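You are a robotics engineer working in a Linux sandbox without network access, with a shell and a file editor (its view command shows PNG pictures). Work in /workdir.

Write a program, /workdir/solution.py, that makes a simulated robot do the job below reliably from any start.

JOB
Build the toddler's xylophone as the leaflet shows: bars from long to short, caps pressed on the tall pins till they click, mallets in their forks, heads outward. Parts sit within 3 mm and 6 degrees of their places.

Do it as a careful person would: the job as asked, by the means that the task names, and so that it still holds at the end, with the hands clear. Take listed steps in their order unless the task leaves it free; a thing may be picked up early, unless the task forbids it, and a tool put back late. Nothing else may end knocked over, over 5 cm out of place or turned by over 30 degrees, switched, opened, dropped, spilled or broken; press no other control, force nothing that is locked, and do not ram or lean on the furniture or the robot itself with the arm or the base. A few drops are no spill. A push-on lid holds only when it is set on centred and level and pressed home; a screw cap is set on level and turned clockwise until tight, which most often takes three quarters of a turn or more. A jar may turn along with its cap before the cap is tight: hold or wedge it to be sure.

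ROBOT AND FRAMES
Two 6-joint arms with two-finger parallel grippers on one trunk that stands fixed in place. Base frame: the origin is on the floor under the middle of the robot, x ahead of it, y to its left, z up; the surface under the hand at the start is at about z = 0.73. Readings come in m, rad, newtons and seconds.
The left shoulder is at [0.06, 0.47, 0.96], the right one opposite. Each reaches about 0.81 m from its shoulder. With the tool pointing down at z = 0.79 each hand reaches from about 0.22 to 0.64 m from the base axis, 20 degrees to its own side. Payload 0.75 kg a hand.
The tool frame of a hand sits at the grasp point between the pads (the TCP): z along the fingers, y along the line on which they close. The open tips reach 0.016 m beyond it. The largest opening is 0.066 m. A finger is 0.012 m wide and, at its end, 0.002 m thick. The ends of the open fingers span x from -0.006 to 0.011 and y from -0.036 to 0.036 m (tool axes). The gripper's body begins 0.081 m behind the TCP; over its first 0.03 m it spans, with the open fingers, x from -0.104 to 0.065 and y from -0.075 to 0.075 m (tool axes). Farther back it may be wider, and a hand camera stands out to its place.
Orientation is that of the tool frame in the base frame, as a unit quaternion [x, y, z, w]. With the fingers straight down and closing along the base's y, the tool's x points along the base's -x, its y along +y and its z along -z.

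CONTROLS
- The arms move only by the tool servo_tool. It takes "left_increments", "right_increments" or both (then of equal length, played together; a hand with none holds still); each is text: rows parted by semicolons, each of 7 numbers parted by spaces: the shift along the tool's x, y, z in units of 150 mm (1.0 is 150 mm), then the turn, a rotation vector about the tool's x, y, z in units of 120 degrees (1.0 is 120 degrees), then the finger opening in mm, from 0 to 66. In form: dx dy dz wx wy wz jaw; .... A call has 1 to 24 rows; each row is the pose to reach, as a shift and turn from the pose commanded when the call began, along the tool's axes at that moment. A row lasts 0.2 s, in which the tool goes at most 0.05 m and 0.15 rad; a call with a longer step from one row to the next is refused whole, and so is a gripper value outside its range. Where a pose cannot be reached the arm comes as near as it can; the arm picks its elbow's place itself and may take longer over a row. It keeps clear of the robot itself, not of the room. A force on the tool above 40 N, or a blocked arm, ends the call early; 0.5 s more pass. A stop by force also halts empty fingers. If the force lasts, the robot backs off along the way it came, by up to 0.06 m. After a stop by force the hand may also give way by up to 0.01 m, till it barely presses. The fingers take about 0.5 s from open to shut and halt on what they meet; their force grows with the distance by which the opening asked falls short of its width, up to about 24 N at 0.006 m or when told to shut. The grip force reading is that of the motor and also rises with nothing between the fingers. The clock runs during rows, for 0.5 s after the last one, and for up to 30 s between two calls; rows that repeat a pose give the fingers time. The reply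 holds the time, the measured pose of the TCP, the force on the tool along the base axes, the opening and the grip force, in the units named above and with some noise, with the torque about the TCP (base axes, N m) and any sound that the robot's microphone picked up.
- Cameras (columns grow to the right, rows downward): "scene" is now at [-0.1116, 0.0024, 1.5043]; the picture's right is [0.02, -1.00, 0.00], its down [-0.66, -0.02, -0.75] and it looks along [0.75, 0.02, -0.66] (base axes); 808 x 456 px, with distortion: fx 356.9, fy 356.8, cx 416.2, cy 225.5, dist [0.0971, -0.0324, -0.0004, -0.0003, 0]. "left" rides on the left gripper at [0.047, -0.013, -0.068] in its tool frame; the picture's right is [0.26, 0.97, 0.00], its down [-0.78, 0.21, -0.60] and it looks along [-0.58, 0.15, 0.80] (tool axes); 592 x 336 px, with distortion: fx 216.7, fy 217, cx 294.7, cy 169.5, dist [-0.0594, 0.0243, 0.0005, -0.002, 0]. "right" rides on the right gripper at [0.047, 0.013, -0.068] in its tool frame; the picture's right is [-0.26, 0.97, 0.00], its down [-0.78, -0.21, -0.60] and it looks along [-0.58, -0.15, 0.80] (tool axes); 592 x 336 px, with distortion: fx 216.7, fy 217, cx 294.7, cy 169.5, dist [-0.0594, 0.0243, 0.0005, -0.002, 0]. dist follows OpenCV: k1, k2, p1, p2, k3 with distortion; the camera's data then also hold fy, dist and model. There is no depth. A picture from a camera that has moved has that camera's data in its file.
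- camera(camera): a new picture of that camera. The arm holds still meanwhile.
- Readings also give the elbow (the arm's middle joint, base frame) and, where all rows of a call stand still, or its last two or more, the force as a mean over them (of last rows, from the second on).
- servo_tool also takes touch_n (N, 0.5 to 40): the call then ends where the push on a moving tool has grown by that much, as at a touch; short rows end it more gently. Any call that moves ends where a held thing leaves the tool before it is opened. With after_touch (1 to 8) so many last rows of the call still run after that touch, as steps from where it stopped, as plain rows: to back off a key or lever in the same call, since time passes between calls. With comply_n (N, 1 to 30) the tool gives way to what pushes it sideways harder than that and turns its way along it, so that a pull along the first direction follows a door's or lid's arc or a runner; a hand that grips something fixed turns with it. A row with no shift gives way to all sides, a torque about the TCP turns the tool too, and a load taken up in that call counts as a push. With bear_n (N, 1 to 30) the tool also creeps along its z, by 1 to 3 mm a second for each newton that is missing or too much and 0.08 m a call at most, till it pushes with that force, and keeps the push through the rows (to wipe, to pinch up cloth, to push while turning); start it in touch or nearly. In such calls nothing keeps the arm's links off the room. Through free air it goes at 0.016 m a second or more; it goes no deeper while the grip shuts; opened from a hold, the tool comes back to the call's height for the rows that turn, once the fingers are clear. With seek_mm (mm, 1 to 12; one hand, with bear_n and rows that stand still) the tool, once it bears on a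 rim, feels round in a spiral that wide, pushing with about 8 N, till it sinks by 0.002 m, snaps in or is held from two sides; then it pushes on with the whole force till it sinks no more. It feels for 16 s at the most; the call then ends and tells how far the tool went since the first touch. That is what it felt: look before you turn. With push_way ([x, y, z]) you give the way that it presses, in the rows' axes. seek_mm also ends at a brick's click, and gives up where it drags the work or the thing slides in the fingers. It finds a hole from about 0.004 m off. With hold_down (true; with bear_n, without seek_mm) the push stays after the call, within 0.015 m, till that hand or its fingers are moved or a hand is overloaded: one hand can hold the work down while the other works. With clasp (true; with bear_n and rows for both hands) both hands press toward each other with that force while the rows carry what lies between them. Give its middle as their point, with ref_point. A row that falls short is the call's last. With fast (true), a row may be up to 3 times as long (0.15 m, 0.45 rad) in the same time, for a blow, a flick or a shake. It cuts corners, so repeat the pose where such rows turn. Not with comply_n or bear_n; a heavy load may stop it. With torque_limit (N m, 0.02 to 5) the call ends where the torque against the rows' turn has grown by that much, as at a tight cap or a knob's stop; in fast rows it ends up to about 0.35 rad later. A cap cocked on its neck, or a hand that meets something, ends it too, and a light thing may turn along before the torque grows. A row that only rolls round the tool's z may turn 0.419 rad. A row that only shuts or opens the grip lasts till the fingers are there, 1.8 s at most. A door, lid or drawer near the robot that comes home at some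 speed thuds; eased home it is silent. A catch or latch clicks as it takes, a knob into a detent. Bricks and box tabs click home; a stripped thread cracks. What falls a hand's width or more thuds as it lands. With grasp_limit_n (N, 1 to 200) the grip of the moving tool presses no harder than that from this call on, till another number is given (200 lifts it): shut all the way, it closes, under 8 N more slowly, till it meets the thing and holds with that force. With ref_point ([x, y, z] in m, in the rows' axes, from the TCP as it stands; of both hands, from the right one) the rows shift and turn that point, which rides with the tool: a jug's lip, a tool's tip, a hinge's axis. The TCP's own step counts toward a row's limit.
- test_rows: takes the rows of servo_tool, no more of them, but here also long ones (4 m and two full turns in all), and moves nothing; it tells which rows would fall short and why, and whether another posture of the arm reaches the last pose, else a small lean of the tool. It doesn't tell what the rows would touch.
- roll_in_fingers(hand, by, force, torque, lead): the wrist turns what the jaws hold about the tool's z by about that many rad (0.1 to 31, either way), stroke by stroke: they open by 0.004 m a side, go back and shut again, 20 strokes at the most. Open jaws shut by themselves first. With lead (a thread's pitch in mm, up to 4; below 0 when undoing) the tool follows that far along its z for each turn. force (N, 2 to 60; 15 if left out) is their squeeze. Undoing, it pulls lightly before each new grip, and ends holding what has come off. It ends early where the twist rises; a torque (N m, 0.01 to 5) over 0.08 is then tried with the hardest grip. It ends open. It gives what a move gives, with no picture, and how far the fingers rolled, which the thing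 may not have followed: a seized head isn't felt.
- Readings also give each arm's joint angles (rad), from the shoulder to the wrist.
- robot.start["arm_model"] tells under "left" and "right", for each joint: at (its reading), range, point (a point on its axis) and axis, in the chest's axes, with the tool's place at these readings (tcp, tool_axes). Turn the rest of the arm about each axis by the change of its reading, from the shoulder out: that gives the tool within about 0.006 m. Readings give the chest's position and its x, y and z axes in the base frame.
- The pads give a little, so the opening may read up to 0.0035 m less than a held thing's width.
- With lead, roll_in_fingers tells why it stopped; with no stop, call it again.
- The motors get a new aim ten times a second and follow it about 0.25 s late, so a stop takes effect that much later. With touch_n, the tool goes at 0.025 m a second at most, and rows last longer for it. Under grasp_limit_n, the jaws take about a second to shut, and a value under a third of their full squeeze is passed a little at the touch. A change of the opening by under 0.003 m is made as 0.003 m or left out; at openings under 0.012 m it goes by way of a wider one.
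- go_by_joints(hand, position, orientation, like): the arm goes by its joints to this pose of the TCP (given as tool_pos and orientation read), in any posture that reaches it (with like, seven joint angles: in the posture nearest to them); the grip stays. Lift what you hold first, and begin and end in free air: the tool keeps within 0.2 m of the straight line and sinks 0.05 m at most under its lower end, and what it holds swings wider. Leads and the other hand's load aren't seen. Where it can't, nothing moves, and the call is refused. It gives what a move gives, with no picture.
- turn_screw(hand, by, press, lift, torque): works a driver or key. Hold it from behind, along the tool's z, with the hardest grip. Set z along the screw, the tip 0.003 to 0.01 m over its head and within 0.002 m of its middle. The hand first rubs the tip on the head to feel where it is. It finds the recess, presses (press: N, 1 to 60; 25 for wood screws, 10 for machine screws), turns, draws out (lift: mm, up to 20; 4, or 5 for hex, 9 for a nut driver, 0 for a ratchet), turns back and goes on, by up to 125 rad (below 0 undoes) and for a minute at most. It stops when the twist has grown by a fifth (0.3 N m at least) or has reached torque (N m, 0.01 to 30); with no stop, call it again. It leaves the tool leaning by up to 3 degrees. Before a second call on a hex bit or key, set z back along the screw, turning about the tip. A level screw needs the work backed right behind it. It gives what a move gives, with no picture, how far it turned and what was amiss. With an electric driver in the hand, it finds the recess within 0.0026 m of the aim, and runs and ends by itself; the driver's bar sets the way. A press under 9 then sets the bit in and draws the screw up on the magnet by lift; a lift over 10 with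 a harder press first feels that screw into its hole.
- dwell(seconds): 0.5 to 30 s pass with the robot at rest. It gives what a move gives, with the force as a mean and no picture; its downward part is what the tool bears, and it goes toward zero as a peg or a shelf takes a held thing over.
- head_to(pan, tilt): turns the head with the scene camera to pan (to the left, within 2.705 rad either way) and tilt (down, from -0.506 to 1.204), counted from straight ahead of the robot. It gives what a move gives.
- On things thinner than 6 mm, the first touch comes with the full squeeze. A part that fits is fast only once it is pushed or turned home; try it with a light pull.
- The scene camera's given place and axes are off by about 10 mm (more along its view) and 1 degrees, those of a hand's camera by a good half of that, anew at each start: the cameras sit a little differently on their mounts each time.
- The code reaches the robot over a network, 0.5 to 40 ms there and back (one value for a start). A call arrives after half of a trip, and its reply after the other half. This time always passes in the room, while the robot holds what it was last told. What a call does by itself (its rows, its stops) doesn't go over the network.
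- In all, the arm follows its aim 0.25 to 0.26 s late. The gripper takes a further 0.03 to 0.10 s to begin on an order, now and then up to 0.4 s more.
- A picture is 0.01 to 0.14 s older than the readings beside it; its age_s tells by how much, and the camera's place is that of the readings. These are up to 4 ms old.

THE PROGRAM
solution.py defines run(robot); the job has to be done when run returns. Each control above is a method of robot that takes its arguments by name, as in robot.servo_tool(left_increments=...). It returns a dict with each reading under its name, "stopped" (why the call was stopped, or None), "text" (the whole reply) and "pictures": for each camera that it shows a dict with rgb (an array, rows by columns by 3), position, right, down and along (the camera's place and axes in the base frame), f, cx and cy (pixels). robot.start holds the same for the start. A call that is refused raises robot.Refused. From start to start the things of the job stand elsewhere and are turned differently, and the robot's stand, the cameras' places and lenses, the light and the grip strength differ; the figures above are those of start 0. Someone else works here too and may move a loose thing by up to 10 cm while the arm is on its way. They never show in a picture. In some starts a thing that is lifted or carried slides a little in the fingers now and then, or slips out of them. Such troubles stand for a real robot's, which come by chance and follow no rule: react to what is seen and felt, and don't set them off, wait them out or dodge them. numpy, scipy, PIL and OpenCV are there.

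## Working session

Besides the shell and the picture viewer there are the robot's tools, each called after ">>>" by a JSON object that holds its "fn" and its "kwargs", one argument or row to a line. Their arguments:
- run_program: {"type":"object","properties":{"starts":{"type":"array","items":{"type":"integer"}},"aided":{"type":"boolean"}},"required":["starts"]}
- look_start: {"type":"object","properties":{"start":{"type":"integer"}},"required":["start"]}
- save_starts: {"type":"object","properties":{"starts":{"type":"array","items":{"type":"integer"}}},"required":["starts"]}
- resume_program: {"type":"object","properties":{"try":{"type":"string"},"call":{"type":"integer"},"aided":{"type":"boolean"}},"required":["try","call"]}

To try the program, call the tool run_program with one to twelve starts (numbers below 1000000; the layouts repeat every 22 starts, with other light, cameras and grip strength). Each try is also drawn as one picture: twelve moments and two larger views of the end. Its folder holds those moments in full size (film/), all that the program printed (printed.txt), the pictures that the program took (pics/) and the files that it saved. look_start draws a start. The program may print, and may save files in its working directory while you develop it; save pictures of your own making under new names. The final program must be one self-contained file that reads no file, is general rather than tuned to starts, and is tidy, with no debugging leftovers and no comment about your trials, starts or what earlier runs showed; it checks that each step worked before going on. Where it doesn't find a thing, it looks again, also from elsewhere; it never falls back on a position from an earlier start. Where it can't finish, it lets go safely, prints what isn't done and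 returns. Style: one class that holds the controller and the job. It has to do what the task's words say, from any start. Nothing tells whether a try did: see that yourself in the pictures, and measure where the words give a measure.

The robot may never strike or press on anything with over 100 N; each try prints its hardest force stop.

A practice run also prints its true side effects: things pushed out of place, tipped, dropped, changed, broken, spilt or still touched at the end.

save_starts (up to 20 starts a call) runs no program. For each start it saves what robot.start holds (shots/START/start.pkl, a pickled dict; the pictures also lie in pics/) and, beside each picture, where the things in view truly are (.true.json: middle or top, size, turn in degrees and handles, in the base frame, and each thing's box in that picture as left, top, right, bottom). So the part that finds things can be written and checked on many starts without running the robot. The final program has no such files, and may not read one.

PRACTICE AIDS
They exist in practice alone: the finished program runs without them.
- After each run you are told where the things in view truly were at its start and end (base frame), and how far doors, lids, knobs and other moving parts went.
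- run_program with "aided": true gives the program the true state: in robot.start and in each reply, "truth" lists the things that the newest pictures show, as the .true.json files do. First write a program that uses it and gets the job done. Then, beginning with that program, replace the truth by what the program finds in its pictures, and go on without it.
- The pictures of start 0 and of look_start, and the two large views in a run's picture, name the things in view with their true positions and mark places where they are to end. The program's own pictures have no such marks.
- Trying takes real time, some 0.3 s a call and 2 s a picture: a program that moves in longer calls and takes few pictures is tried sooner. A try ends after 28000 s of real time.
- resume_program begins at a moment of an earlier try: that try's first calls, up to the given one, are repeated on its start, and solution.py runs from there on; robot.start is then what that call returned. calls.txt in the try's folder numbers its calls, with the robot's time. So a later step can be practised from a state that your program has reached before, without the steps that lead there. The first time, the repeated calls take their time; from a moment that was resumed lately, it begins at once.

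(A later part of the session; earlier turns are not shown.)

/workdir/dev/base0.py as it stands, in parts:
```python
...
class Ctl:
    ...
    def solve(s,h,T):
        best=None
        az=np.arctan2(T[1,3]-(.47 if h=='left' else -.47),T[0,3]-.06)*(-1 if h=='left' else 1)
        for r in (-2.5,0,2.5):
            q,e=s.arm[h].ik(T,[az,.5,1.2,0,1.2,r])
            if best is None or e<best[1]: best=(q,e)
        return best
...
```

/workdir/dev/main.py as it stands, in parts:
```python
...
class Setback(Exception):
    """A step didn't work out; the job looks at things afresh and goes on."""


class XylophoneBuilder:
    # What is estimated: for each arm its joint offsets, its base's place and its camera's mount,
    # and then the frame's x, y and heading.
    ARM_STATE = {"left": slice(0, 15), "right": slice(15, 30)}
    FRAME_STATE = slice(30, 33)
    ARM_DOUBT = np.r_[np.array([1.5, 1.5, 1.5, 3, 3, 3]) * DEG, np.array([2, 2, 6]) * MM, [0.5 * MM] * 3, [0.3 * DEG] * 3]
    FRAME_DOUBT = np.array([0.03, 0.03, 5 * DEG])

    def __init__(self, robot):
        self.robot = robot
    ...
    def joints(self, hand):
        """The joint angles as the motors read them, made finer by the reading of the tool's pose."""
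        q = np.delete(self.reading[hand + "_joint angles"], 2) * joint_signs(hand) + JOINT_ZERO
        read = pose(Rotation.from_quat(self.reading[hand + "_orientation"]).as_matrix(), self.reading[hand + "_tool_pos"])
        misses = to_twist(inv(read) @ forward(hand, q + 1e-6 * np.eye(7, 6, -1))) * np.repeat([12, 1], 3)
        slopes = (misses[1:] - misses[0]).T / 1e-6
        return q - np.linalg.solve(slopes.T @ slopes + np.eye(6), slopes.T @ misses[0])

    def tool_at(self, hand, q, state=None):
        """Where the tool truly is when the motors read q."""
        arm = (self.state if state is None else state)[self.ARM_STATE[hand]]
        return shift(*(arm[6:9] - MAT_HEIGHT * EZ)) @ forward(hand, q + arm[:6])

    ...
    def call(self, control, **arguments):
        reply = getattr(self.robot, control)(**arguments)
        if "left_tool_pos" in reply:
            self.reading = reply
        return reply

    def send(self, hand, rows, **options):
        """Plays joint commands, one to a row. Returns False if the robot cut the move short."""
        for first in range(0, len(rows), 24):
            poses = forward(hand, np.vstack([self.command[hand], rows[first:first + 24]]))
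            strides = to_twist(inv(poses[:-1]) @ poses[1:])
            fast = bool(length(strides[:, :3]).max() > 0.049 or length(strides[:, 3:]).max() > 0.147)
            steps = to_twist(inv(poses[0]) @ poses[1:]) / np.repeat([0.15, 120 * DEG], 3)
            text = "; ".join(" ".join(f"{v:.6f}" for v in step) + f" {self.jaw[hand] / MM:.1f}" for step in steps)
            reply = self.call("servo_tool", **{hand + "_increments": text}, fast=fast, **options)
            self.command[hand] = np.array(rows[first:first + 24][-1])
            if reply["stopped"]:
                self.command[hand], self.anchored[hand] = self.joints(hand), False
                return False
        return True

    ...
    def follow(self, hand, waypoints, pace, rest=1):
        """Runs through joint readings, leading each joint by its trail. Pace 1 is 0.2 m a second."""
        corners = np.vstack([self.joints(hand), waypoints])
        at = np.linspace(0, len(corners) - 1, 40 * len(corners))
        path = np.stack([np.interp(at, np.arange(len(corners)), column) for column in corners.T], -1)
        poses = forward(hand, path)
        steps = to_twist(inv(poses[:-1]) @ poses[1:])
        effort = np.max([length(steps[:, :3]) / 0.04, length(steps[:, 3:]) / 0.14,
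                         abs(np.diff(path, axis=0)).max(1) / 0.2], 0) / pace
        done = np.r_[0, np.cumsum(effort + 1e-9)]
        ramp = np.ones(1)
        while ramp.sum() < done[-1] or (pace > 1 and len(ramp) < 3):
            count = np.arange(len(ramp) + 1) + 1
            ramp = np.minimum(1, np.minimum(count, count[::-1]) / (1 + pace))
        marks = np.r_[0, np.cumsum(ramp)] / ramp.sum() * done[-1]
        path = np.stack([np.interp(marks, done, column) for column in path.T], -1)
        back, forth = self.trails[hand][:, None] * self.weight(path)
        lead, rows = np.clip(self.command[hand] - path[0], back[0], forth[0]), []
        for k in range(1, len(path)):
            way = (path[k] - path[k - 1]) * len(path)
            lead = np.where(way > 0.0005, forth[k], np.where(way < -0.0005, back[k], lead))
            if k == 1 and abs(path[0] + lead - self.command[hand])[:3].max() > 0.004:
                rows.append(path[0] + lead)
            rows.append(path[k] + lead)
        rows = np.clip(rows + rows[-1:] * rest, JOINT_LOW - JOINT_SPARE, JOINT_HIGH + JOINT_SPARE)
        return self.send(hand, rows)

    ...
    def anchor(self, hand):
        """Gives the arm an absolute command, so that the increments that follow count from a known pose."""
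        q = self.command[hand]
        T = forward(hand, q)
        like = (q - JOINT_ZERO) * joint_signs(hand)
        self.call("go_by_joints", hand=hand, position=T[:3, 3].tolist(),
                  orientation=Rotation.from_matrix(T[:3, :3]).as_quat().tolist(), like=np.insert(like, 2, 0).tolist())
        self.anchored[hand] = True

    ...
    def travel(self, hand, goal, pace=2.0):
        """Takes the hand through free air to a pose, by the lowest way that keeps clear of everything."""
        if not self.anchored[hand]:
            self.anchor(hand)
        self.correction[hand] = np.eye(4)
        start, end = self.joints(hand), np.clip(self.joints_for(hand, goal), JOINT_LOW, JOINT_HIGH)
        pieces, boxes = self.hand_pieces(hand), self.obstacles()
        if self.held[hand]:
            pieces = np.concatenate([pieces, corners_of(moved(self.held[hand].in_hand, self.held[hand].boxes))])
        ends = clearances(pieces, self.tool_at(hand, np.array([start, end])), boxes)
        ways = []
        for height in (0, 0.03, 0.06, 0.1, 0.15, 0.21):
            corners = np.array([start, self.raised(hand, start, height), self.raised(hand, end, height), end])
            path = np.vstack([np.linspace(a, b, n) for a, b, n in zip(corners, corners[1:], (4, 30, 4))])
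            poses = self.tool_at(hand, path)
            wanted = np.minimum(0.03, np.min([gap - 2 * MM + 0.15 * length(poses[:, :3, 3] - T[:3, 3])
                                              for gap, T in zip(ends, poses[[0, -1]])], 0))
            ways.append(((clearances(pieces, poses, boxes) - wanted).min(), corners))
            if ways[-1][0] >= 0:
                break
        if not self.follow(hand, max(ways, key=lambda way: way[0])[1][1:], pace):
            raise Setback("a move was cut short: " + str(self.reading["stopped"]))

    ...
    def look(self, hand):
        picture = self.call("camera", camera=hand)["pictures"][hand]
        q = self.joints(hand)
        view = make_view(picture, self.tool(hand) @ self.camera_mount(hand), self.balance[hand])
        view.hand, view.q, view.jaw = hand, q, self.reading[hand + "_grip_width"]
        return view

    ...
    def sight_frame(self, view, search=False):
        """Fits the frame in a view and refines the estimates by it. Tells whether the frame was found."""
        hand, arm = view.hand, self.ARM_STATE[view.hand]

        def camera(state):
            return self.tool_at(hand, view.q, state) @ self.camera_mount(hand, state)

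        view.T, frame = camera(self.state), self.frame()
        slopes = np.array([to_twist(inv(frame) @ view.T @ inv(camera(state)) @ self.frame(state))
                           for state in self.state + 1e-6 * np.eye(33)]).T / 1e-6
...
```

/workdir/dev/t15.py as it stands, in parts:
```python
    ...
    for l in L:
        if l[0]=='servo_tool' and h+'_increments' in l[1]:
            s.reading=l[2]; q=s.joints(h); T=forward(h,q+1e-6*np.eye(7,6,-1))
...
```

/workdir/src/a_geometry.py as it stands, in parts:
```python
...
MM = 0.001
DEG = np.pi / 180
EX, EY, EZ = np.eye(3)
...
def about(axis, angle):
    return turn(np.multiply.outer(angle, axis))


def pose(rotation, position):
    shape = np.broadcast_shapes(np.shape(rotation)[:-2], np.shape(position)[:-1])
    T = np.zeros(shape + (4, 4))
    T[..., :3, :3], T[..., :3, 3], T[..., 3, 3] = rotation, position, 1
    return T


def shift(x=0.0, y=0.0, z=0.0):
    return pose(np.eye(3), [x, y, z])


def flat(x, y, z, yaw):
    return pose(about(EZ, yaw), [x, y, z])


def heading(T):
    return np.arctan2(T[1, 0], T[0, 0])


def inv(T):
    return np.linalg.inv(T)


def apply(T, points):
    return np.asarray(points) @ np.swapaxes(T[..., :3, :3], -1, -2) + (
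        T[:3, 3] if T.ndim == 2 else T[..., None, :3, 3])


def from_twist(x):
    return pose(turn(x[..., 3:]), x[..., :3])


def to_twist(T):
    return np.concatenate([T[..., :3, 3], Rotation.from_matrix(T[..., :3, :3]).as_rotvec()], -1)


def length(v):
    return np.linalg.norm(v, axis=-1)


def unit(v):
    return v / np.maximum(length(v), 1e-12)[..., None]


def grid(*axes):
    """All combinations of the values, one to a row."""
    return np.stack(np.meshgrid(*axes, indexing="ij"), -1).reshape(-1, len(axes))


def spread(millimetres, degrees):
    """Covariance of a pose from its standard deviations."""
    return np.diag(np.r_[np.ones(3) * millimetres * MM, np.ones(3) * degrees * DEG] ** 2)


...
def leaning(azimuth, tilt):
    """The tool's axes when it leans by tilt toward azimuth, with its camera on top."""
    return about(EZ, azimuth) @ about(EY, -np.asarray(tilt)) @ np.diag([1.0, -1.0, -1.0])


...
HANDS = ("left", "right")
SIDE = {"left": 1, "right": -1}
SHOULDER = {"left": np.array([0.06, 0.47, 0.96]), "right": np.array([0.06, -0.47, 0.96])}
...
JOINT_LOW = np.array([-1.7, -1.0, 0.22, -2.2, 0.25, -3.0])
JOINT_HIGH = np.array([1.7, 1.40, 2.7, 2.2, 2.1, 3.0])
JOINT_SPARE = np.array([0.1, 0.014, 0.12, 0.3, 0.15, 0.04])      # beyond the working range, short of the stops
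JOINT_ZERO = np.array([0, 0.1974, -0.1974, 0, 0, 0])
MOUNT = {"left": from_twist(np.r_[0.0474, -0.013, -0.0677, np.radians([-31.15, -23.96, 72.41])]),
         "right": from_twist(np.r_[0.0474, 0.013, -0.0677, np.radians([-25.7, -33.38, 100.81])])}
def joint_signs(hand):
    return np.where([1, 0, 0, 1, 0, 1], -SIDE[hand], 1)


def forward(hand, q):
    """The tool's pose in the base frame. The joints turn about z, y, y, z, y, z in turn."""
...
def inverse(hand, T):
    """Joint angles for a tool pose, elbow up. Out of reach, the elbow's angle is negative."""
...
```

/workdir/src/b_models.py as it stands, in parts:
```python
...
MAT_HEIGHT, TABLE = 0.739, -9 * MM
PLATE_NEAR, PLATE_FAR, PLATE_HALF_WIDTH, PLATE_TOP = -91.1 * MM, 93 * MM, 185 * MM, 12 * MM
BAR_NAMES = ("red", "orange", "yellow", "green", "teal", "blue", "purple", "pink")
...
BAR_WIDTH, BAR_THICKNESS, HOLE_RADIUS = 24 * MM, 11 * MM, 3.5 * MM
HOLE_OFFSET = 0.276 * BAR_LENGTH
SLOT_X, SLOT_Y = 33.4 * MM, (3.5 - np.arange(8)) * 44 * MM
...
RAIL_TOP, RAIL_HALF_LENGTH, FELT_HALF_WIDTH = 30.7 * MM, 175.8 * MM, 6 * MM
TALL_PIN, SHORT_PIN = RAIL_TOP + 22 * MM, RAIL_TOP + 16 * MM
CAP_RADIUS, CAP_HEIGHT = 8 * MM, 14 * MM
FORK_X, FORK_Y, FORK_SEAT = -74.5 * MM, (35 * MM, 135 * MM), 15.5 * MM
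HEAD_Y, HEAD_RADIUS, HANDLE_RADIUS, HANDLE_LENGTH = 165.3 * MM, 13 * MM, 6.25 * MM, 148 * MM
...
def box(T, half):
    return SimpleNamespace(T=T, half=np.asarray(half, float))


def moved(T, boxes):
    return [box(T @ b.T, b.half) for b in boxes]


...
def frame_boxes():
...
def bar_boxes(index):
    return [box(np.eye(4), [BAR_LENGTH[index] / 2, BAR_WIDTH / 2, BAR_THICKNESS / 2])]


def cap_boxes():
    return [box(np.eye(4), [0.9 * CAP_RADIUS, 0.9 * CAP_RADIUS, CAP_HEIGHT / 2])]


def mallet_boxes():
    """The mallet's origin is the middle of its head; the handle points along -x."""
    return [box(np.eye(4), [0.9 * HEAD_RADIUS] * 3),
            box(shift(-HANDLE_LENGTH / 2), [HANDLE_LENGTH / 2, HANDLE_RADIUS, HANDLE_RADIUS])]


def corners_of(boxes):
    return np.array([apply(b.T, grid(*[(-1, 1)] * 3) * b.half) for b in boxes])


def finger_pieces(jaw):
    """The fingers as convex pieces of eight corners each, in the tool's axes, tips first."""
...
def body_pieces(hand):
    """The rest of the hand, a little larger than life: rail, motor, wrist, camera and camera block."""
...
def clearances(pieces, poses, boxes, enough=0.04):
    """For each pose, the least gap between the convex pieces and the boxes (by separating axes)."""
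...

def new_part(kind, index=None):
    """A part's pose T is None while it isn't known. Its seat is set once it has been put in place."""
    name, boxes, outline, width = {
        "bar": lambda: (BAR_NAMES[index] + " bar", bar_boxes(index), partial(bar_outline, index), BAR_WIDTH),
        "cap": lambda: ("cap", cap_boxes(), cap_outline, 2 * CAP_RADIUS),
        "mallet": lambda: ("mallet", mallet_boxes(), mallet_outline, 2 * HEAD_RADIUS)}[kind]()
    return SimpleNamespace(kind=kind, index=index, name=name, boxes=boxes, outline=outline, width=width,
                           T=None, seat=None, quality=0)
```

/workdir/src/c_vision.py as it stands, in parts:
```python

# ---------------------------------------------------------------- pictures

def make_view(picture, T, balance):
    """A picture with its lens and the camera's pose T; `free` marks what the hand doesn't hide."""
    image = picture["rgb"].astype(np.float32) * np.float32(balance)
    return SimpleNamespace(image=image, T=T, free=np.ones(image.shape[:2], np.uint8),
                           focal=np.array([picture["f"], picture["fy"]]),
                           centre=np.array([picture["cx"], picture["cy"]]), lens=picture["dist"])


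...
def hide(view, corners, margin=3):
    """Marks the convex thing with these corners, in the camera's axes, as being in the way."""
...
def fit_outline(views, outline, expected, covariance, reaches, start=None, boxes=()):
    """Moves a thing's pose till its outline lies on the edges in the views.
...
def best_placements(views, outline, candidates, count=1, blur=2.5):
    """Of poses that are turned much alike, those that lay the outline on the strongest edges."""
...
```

```bash
cd /workdir && python3 - <<'E'
import re
p='src/b_models.py'; s=open(p).read()
s=s[:s.index('def new_part(')]
s+='''# ---------------------------------------------------------------- the parts and their places
# A grip is the tool's pose in a part's axes. Each comes with a cost: 0 for the best of them.

PAD = np.array([4, 0, 13.5]) * MM        # the spot between the fingertips that is brought to a part's middle
JAW_SPARE = 9 * MM


def bar_grips():
    along, tilt = grid(np.arange(-35, 46, 10) * MM, np.arange(-55, 56, 5) * DEG).T
    grips = pose(leaning(0 * tilt, tilt), np.outer(along, EX) + 1.5 * MM * EZ) @ shift(*-PAD)
    return grips, ((along - 5 * MM) / 0.025) ** 2


def cap_grips():
    tilt = np.arange(-180, 180, 5) * DEG
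    return pose(leaning(0 * tilt, tilt), np.zeros(3)) @ shift(*-PAD), 0 * tilt


def mallet_grips():
    on_handle = grid(np.arange(-65, -19, 5) * MM, (0, np.pi), np.arange(-55, 56, 5) * DEG)
    on_head = grid([0], np.arange(-90, 91, 6) * DEG, np.arange(-180, 180, 6) * DEG)
    along, azimuth, tilt = np.vstack([on_handle, on_head]).T
    grips = pose(leaning(azimuth, tilt), np.outer(along, EX)) @ shift(*(4 * MM * EZ - PAD))
    pieces = np.concatenate([finger_pieces(2 * HEAD_RADIUS), body_pieces("left"), body_pieces("right")])
    clear = (along < 0) | (clearances(pieces, grips, mallet_boxes()[1:]) > 3 * MM)
    return grips[clear], np.where(along < 0, 0, 1.5)[clear]


def new_part(kind, index=None):
    """A part's pose T is None while it is held or isn't known; its seat is its pose on the frame.

    Its symmetries are the turns that leave it as it is, its rests the ways that it can lie on a level,
    and its marks the points that have to meet the frame.
    """
    part = SimpleNamespace(kind=kind, index=index, name=kind, T=None, seat=None, in_hand=None, failures=0)
    yaws = np.arange(0, 360, 15) * DEG
    if kind == "bar":
        part.name, part.boxes, part.outline = BAR_NAMES[index] + " bar", bar_boxes(index), partial(bar_outline, index)
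        part.grips, part.costs = bar_grips()
        part.symmetries = pose(about(EZ, [0, np.pi]), np.zeros(3))
        part.rests = pose(about(EZ, yaws[:12]), EZ * BAR_THICKNESS / 2)
        part.marks = np.array([[end * HOLE_OFFSET[index], 0, -BAR_THICKNESS / 2] for end in (1, -1)])
    elif kind == "cap":
        part.boxes, part.outline = cap_boxes(), cap_outline
        part.grips, part.costs = cap_grips()
        part.symmetries = pose(about(EZ, yaws), np.zeros(3))
        part.rests = np.concatenate([[shift(z=CAP_HEIGHT / 2)], pose(about(EZ, yaws) @ about(EY, 90 * DEG), EZ * CAP_RADIUS)])
        part.marks = np.array([[0, 0, -CAP_HEIGHT / 2]])
    else:
        part.boxes, part.outline = mallet_boxes(), mallet_outline
        part.grips, part.costs = mallet_grips()
        part.symmetries = pose(about(EX, np.arange(0, 360, 6) * DEG), np.zeros(3))
        part.rests = pose(about(EZ, yaws) @ about(EY, (HANDLE_RADIUS - HEAD_RADIUS) / HANDLE_LENGTH), EZ * HEAD_RADIUS)
        part.marks = np.array([[y - HEAD_Y, 0, 0] for y in FORK_Y])
    return part


def width_in(part, grip):
    """How wide the part is between the fingers."""
    if part.kind == "mallet":
        return 2 * np.where(apply(grip, [PAD])[..., 0, 0] > -HEAD_RADIUS, HEAD_RADIUS, HANDLE_RADIUS)
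    return np.full(grip.shape[:-2], BAR_WIDTH if part.kind == "bar" else 2 * CAP_RADIUS)


def new_places():
    """The places on the frame in the order of the leaflet."""
    def place(kind, index, name, seat):
        return SimpleNamespace(kind=kind, index=index, name=name, seat=seat, part=None, done=False)

    bars = [place("bar", k, f"the {name} bar", shift(SLOT_X, SLOT_Y[k], RAIL_TOP + BAR_THICKNESS / 2))
            for k, name in enumerate(BAR_NAMES)]
    caps = [place("cap", k, f"the {name} bar's cap", shift(SLOT_X + HOLE_OFFSET[k], SLOT_Y[k], CAP_SEAT))
            for k, name in enumerate(BAR_NAMES)]
    mallets = [place("mallet", None, f"the {hand} mallet", flat(FORK_X, side * HEAD_Y, PLATE_TOP + FORK_SEAT, side * np.pi / 2))
               for hand, side in SIDE.items()]
    return bars + caps + mallets
'''
s=s.replace("CAP_RADIUS, CAP_HEIGHT = 8 * MM, 14 * MM\n","CAP_RADIUS, CAP_HEIGHT, CAP_SEAT = 8 * MM, 14 * MM, RAIL_TOP + 18 * MM\n")
s=s.replace("# ---------------------------------------------------------------- the parts and their places","# ---------------------------------------------------------------- the parts and their places")
open(p,'w').write(s)
E
sed -n 205,216p src/b_models.py
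cat > src/d_control.py <<'E'


# ---------------------------------------------------------------- the controller and the job

# Where the left hand goes to look: azimuth and tilt in degrees, then x, y and z. The right one mirrors it.
FRAME_LOOKOUTS = ((0, 36, 0.50, 0.08, 0.20), (0, 36, 0.53, 0.07, 0.12), (-5, 50, 0.45, 0.10, 0.14), (-15, 15, 0.50, 0.14, 0.15))
SIDE_LOOKOUTS = ((-10, 30, 0.37, 0.13, 0.19), (0, 40, 0.62, 0.28, 0.20), (10, 40, 0.63, 0.45, 0.20), (30, 32, 0.47, 0.47, 0.21))
PARKING = (5, 30, 0.36, 0.35, 0.26)


class Setback(Exception):
    """A step didn't work out; the job looks at things afresh and goes on."""


class XylophoneBuilder:
    # What is estimated: for each arm its joint offsets, its base's place and its camera's mount,
    # and then the frame's x, y and heading.
    ARM_STATE = {"left": slice(0, 15), "right": slice(15, 30)}
    FRAME_STATE = slice(30, 33)
    ARM_DOUBT = np.r_[np.array([2, 2, 2, 3.5, 3.5, 3.5]) * DEG, np.array([2, 2, 6]) * MM, [0.5 * MM] * 3, [0.3 * DEG] * 3]
    FRAME_DOUBT = np.array([0.03, 0.03, 5 * DEG])

    def __init__(self, robot):
        self.robot = robot
        self.reading = robot.start
        self.command = {hand: self.joints(hand) for hand in HANDS}
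        self.jaw = {hand: 66 * MM for hand in HANDS}
        # How far each joint's command leads it when the joint has turned back and when it has turned forth.
        self.trails = {hand: np.array([[-6, -33, -22, -7, -5, -7], [6, -7, -4, 7, 4, 7]]) * 0.001 for hand in HANDS}
        self.correction = {hand: np.eye(4) for hand in HANDS}
        self.anchored = {hand: False for hand in HANDS}
        self.parked = {hand: False for hand in HANDS}
        self.held = {hand: None for hand in HANDS}
        self.mount = dict(MOUNT)
        self.balance = {hand: np.ones(3) for hand in HANDS}
        self.state = np.r_[np.zeros(30), 0.5, 0, 0]
        self.doubt = np.diag(np.r_[self.ARM_DOUBT, self.ARM_DOUBT, self.FRAME_DOUBT] ** 2)
        self.mat = box(shift(0.55, 0, TABLE), [0.2, 0.5, -TABLE])
        self.furniture = [TRUNK_PLATE, leaflet_box(self.mat)]
        self.places = new_places()
        self.parts = [new_part(place.kind, place.index if place.kind == "bar" else None) for place in self.places]

    # ------------------------------------------------------------ where things are

    def joints(self, hand):
        """The joint angles as the motors read them, made finer by the reading of the tool's pose."""
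        q = np.delete(self.reading[hand + "_joint angles"], 2) * joint_signs(hand) + JOINT_ZERO
        read = pose(Rotation.from_quat(self.reading[hand + "_orientation"]).as_matrix(), self.reading[hand + "_tool_pos"])
        misses = to_twist(inv(read) @ forward(hand, q + 1e-6 * np.eye(7, 6, -1))) * np.repeat([12, 1], 3)
        slopes = (misses[1:] - misses[0]).T / 1e-6
        return q - np.linalg.solve(slopes.T @ slopes + np.eye(6), slopes.T @ misses[0])

    def tool_at(self, hand, q, state=None):
        """Where the tool truly is when the motors read q."""
        arm = (self.state if state is None else state)[self.ARM_STATE[hand]]
        return shift(*(arm[6:9] - MAT_HEIGHT * EZ)) @ forward(hand, q + arm[:6])

    def joints_for(self, hand, T, near=0.0):
        """What the motors read when the tool is at T, with the wrist rolled to within half a turn of `near`."""
        arm = self.state[self.ARM_STATE[hand]]
        q = inverse(hand, shift(*(MAT_HEIGHT * EZ - arm[6:9])) @ T)
        out_of_reach = q[..., 2] <= 0
        q = q - arm[:6]
        q[..., 2] = np.where(out_of_reach, np.minimum(q[..., 2], 0), q[..., 2])
        q[..., 5] = near + (q[..., 5] - near + np.pi) % (2 * np.pi) - np.pi
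        return q

    def tool(self, hand):
        return self.correction[hand] @ self.tool_at(hand, self.joints(hand))

    def camera_mount(self, hand, state=None):
        return from_twist((self.state if state is None else state)[self.ARM_STATE[hand]][9:]) @ self.mount[hand]

    def frame(self, state=None):
        x, y, yaw = (self.state if state is None else state)[self.FRAME_STATE]
        return flat(x, y, 0, yaw)

    def where(self, part):
        return part.T if part.seat is None else self.frame() @ part.seat

    def floor(self, spot):
        """The height of what a loose thing lies on there."""
        x, y, _ = apply(inv(self.frame()), np.r_[spot[:2], 0])
        if PLATE_NEAR < x < PLATE_FAR and abs(y) < PLATE_HALF_WIDTH:
            return PLATE_TOP
        return 0.0 if (abs(apply(inv(self.mat.T), np.r_[spot[:2], 0])) < self.mat.half)[:2].all() else TABLE

    def floor_boxes(self):
        return [box(shift(0.5, 0, TABLE - 0.05), [1, 1, 0.05]), self.mat]

    def part_boxes(self, but=None):
        known = [part for part in self.parts if part is not but and self.where(part) is not None]
        return [b for part in known for b in moved(self.where(part), part.boxes)]

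    def obstacles(self, but=None):
        return self.furniture + moved(self.frame(), frame_boxes()) + self.part_boxes(but)

    # ------------------------------------------------------------ moving

    def call(self, control, **arguments):
        reply = getattr(self.robot, control)(**arguments)
        if "left_tool_pos" in reply:
            self.reading = reply
        return reply

    def send(self, hand, rows, **options):
        """Plays joint commands, one to a row. Returns False if the robot cut the move short."""
        rows = np.clip(rows, JOINT_LOW - JOINT_SPARE, JOINT_HIGH + JOINT_SPARE)
        for first in range(0, len(rows), 24):
            poses = forward(hand, np.vstack([self.command[hand], rows[first:first + 24]]))
            strides = to_twist(inv(poses[:-1]) @ poses[1:])
            fast = bool(length(strides[:, :3]).max() > 0.049 or length(strides[:, 3:]).max() > 0.147)
            steps = to_twist(inv(poses[0]) @ poses[1:]) / np.repeat([0.15, 120 * DEG], 3)
            text = "; ".join(" ".join(f"{v:.6f}" for v in step) + f" {self.jaw[hand] / MM:.1f}" for step in steps)
            reply = self.call("servo_tool", **{hand + "_increments": text}, fast=fast, **options)
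            self.command[hand] = rows[first:first + 24][-1].copy()
            if reply["stopped"]:
                self.command[hand], self.anchored[hand] = self.joints(hand), False
                return False
            if "out of reach" in reply["text"]:
                self.anchored[hand] = False
        return True

    def move(self, hand, rows):
        if not self.send(hand, rows):
            raise Setback(f"a move was cut short: {self.reading['stopped']}")

    def set_jaw(self, hand, opening):
        self.jaw[hand] = opening
        self.move(hand, [self.command[hand]])

    def anchor(self, hand):
        """Gives the arm an absolute command, so that the increments that follow count from a known pose."""
        q = self.command[hand]
        T = forward(hand, q)
        like = (q - JOINT_ZERO) * joint_signs(hand)
        self.call("go_by_joints", hand=hand, position=T[:3, 3].tolist(),
                  orientation=Rotation.from_matrix(T[:3, :3]).as_quat().tolist(), like=np.insert(like, 2, 0).tolist())
        self.anchored[hand] = True

    def follow(self, hand, waypoints, pace):
        """Runs through joint readings, leading each joint by its trail. Pace 1 is 0.2 m a second."""
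        corners = np.vstack([self.joints(hand), waypoints])
        at = np.linspace(0, len(corners) - 1, 40 * len(corners))
        path = np.stack([np.interp(at, np.arange(len(corners)), column) for column in corners.T], -1)
        poses = forward(hand, path)
        steps = to_twist(inv(poses[:-1]) @ poses[1:])
        effort = np.max([length(steps[:, :3]) / 0.04, length(steps[:, 3:]) / 0.14,
                         abs(np.diff(path, axis=0)).max(1) / 0.2], 0) / pace
        done = np.r_[0, np.cumsum(effort + 1e-9)]
        ramp = np.ones(1)
        while ramp.sum() < done[-1] or (pace > 1 and len(ramp) < 3):
            count = np.arange(len(ramp) + 1) + 1
            ramp = np.minimum(1, np.minimum(count, count[::-1]) / (1 + pace))
        marks = np.r_[0, np.cumsum(ramp)] / ramp.sum() * done[-1]
        path = np.stack([np.interp(marks, done, column) for column in path.T], -1)
        back, forth = self.trails[hand][:, None] * sagging(path)
        lead, rows = np.clip(self.command[hand] - path[0], back[0], forth[0]), []
        for k in range(1, len(path)):
            way = (path[k] - path[k - 1]) * len(path)
            lead = np.where(way > 0.0005, forth[k], np.where(way < -0.0005, back[k], lead))
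            if k == 1 and abs(path[0] + lead - self.command[hand])[:3].max() > 0.004:
                rows.append(path[0] + lead)
            rows.append(path[k] + lead)
        self.move(hand, rows + rows[-1:])

    def travel(self, hand, goal):
        """Takes the hand through free air to a pose, by the lowest way that keeps clear of everything."""
        if not self.anchored[hand]:
            self.anchor(hand)
        self.correction[hand], self.parked[hand] = np.eye(4), False
        start, end = self.joints(hand), np.clip(self.joints_for(hand, goal), JOINT_LOW, JOINT_HIGH)
        part, boxes = self.held[hand], self.floor_boxes() + self.obstacles()
        pieces = np.concatenate([finger_pieces(max(self.jaw[hand], self.reading[hand + "_grip_width"])), body_pieces(hand)])
        if part:
            pieces = np.concatenate([pieces, corners_of(moved(part.in_hand, part.boxes))])
        ends = clearances(pieces, self.tool_at(hand, np.array([start, end])), boxes)
        ways = []
        for height in (0, 0.03, 0.06, 0.1, 0.15, 0.21):
            corners = np.array([start, raised(hand, start, height), raised(hand, end, height), end])
            path = np.vstack([np.linspace(a, b, n) for a, b, n in zip(corners, corners[1:], (4, 30, 4))])
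            poses = self.tool_at(hand, path)
            wanted = np.minimum(0.025, np.min([gap - 2 * MM + 0.1 * length(poses[:, :3, 3] - T[:3, 3])
                                               for gap, T in zip(ends, poses[[0, -1]])], 0))
            ways.append(((clearances(pieces, poses, boxes) - wanted).min(), corners))
            if ways[-1][0] >= 0:
                break
        self.follow(hand, max(ways, key=lambda way: way[0])[1][1:], 1.3 if part else 2.0)

    def park(self, hand):
        if not self.parked[hand]:
            self.travel(hand, lookout(hand, PARKING))
            self.parked[hand] = True

    def rise(self, hand, height):
        """Moves the tool straight up."""
        start = self.joints(hand)
        poses = pose(np.eye(3), np.outer([0.25, 0.5, 0.75, 1], height * EZ)) @ self.tool_at(hand, start)
        self.follow(hand, self.joints_for(hand, poses, start[5]), 0.3)

    def land(self, hand, goal, points=(PAD,), tolerance=np.inf):
        """Settles the tool at a pose nearby, till these points of it are sideways within the tolerance.

        The joints stick, so small corrections are lost. Each attempt therefore swings them all back
        and ends with the same move from above, which also leaves them ready to go on downward.
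        """
        goal_read = inv(self.correction[hand]) @ goal
        wanted, above = self.joints_for(hand, np.array([goal_read, shift(z=0.04) @ goal_read]), self.joints(hand)[5])
        swing = np.copysign(np.maximum(abs(above - wanted), [0.022, 0.055, 0.035, 0.028, 0.028, 0.028]), above - wanted)
        way, scale = (np.int8(swing < 0), np.arange(6)), sagging(wanted)
        for attempt in range(6):
            aim = wanted + self.trails[hand][way] * scale
            self.move(hand, aim + np.outer([0.7, 1, 1, 0.7, 0.45, 0.25, 0.1, 0, 0], swing))
            lead = np.clip((self.command[hand] - self.joints(hand)) / scale, -0.06, 0.03)
            self.trails[hand][way] += (0.4 if attempt else 0.7) * (lead - self.trails[hand][way])
            miss = apply(self.tool(hand), points) - apply(goal, points)
            if length(miss[:, :2]).max() < tolerance * (1 + 0.15 * attempt) and abs(miss[:, 2]).max() < 3 * MM + tolerance:
                break

    def lower(self, hand, depth, stride=1.5 * MM, **options):
        """Moves the command straight down. Returns False if the robot cut the move short."""
        start = self.joints(hand)
        depths = np.linspace(0, depth, 2 + int(abs(depth) / stride))
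        path = self.joints_for(hand, pose(np.eye(3), np.outer(-depths, EZ)) @ self.tool_at(hand, start), start[5])
        return self.send(hand, self.command[hand] + path[1:] - path[0], **options)

    def lower_to(self, hand, height, point=PAD, stride=1.5 * MM):
        """Lowers a point of the tool to a height, or a little way against what stops it. Returns how far it is short."""
        short = apply(self.tool(hand), point)[2] - height
        for attempt in range(3):
            if short < 0.8 * MM:
                break
            if not self.lower(hand, min(short, 3 * MM) if attempt else short, stride):
                raise Setback(f"a move was cut short: {self.reading['stopped']}")
            short = apply(self.tool(hand), point)[2] - height
        return short

    # ------------------------------------------------------------ looking

    def look(self, hand):
        picture = self.call("camera", camera=hand)["pictures"][hand]
        view = make_view(picture, self.tool(hand) @ self.camera_mount(hand), self.balance[hand])
        view.hand, view.q, view.jaw = hand, self.joints(hand), self.reading[hand + "_grip_width"]
        self.cover_fingers(view)
        return view

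    def look_from(self, hand, T):
        self.travel(hand, T)
        return self.look(hand)

    def cover_fingers(self, view):
        view.free[:] = 1
        for piece in finger_pieces(view.jaw):
            hide(view, apply(inv(self.camera_mount(view.hand)), piece))

    def find_mount(self, views):
        """Measures where a camera sits on its hand from the outline of the open fingers."""
        hand = views[0].hand
        views = [SimpleNamespace(**{**vars(view), "T": MOUNT[hand], "free": np.ones_like(view.free)}) for view in views]
        steps = np.arange(-16.5, 17, 1.5) * MM
        outline = partial(finger_outline, views[0].jaw)
        start = best_placements(views, outline, pose(np.eye(3), grid(steps, steps, steps)), blur=2)[0]
        fit = fit_outline(views, outline, np.eye(4), spread(5, 0.35), (5, 4, 3, 2, 1.5, 1.5), start)
        self.mount[hand] = inv(fit.T) @ MOUNT[hand]

    def sight_frame(self, view, search=False, least=0.6):
        """Fits the frame in a view and refines the estimates by it. Tells whether the frame was found."""
        hand, arm = view.hand, self.ARM_STATE[view.hand]

        def camera(state):
            return self.tool_at(hand, view.q, state) @ self.camera_mount(hand, state)

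        view.T, frame = camera(self.state), self.frame()
        slopes = np.array([to_twist(inv(frame) @ view.T @ inv(camera(state)) @ self.frame(state))
                           for state in self.state + 1e-6 * np.eye(33)]).T / 1e-6
        play = slopes[:, arm][:, 9:] @ spread(0.6, 0.2) @ slopes[:, arm][:, 9:].T
        loosened = self.doubt + np.diag(np.r_[np.zeros(30), self.FRAME_DOUBT * (1 if search else 0.1)] ** 2)
        riding = frame_boxes()[1:] + [b for part in self.parts if part.seat is not None for b in moved(part.seat, part.boxes)]
        lying = [b for part in self.parts if part.T is not None for b in moved(part.T, part.boxes)]

        def fitted(start, doubt, reaches):
            return fit_outline([view], frame_outline, frame, slopes @ doubt @ slopes.T + play, reaches, start,
                               lying + moved(start, riding))

        fits = [fitted(frame, loosened, (4, 3, 2, 1.5))]
        if fits[0].share < 0.85:
            fits.append(fitted(fitted(frame, loosened, (10, 8, 6)).T, loosened, (4, 3, 2, 1.5)))
        if search and max(fit.share for fit in fits) < 0.8:
            steps = np.arange(-0.14, 0.141, 0.004)
            moves = grid(steps, steps, np.arange(-15, 16, 3) * DEG)
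            for start in best_placements([view], frame_outline, frame @ pose(about(EZ, moves[:, 2]), moves * [1, 1, 0]), 6):
                fits.append(fitted(fitted(start, loosened, (8, 6, 5)).T, loosened, (4, 3, 2, 1.5)))
        fit = max(fits, key=lambda fit: fit.count * fit.share ** 2)
        if fit.share < least or fit.count < (100 if search else 40):
            return False
        surprise = to_twist(inv(frame) @ fit.T)
        if surprise @ np.linalg.solve(slopes @ self.doubt @ slopes.T + play + fit.covariance, surprise) > 40:
            self.doubt = loosened
        fit, covariance = fitted(fit.T, self.doubt, (1.5,)), slopes @ self.doubt @ slopes.T + play
        gain = self.doubt @ slopes.T @ inv(covariance)
        self.state = self.state + gain @ to_twist(inv(frame) @ fit.T)
        self.doubt = self.doubt - gain @ (covariance - fit.covariance) @ gain.T
        view.T = self.frame() @ inv(fit.T) @ view.T
        self.correction[hand] = view.T @ inv(camera(self.state))
        self.note("frame", view, fit)
        return True

    def note(self, *what):
        pass
E
cat >> src/a_geometry.py <<'E'


def sagging(q):
    """By how much each joint's trail is scaled: the shoulder's grows with the arm's outreach."""
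    scale = np.ones_like(q)
    scale[..., 1] = np.maximum(0.3, (np.sin(q[..., 1]) + np.sin(q[..., 1] + q[..., 2])) / 1.85)
    return scale


def raised(hand, q, height):
    """Joint angles for the tool that much higher, and drawn in a little."""
    T = forward(hand, q)
    inward = unit((SHOULDER[hand] - T[:3, 3]) * [1, 1, 0])
    above = inverse(hand, shift(*(height * (EZ + 0.25 * inward))) @ T)
    above[5] = q[5] + (above[5] - q[5] + np.pi) % (2 * np.pi) - np.pi
    return np.clip(above, JOINT_LOW, JOINT_HIGH)


def lookout(hand, spot):
    azimuth, tilt, x, y, z = spot
    return pose(leaning(SIDE[hand] * azimuth * DEG, tilt * DEG), [x, SIDE[hand] * y, z])
E
tail -c 600 src/a_geometry.py | head -5; sed -n 132,143p src/a_geometry.py; head -3 src/b_models.py | cat -A | head -3
```

```text
# ---------------------------------------------------------------- the parts and their places
# A grip is the tool's pose in a part's axes. Each comes with a cost: 0 for the best of them.

PAD = np.array([4, 0, 13.5]) * MM        # the spot between the fingertips that is brought to a part's middle
JAW_SPARE = 9 * MM


def bar_grips():
    along, tilt = grid(np.arange(-35, 46, 10) * MM, np.arange(-55, 56, 5) * DEG).T
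    grips = pose(leaning(0 * tilt, tilt), np.outer(along, EX) + 1.5 * MM * EZ) @ shift(*-PAD)
    return grips, ((along - 5 * MM) / 0.025) ** 2

[..., 1]) + np.sin(q[..., 1] + q[..., 2])) / 1.85)
    return scale


def raised(hand, q, height):
                     np.arccos(np.clip(R[..., 2, 2], -1, 1)), np.arctan2(R[..., 2, 1], -R[..., 2, 0])], -1)


def leeway(q):
    """How far the joints are from the ends of their working range."""
    return np.minimum(q - JOINT_LOW, JOINT_HIGH - q).min(-1)



def sagging(q):
    """By how much each joint's trail is scaled: the shoulder's grows with the arm's outreach."""
    scale = np.ones_like(q)
$
# ---------------------------------------------------------------- shapes of the things$
# The frame's own axes: x away from the robot, y to the left, origin under the plate's middle.$
```

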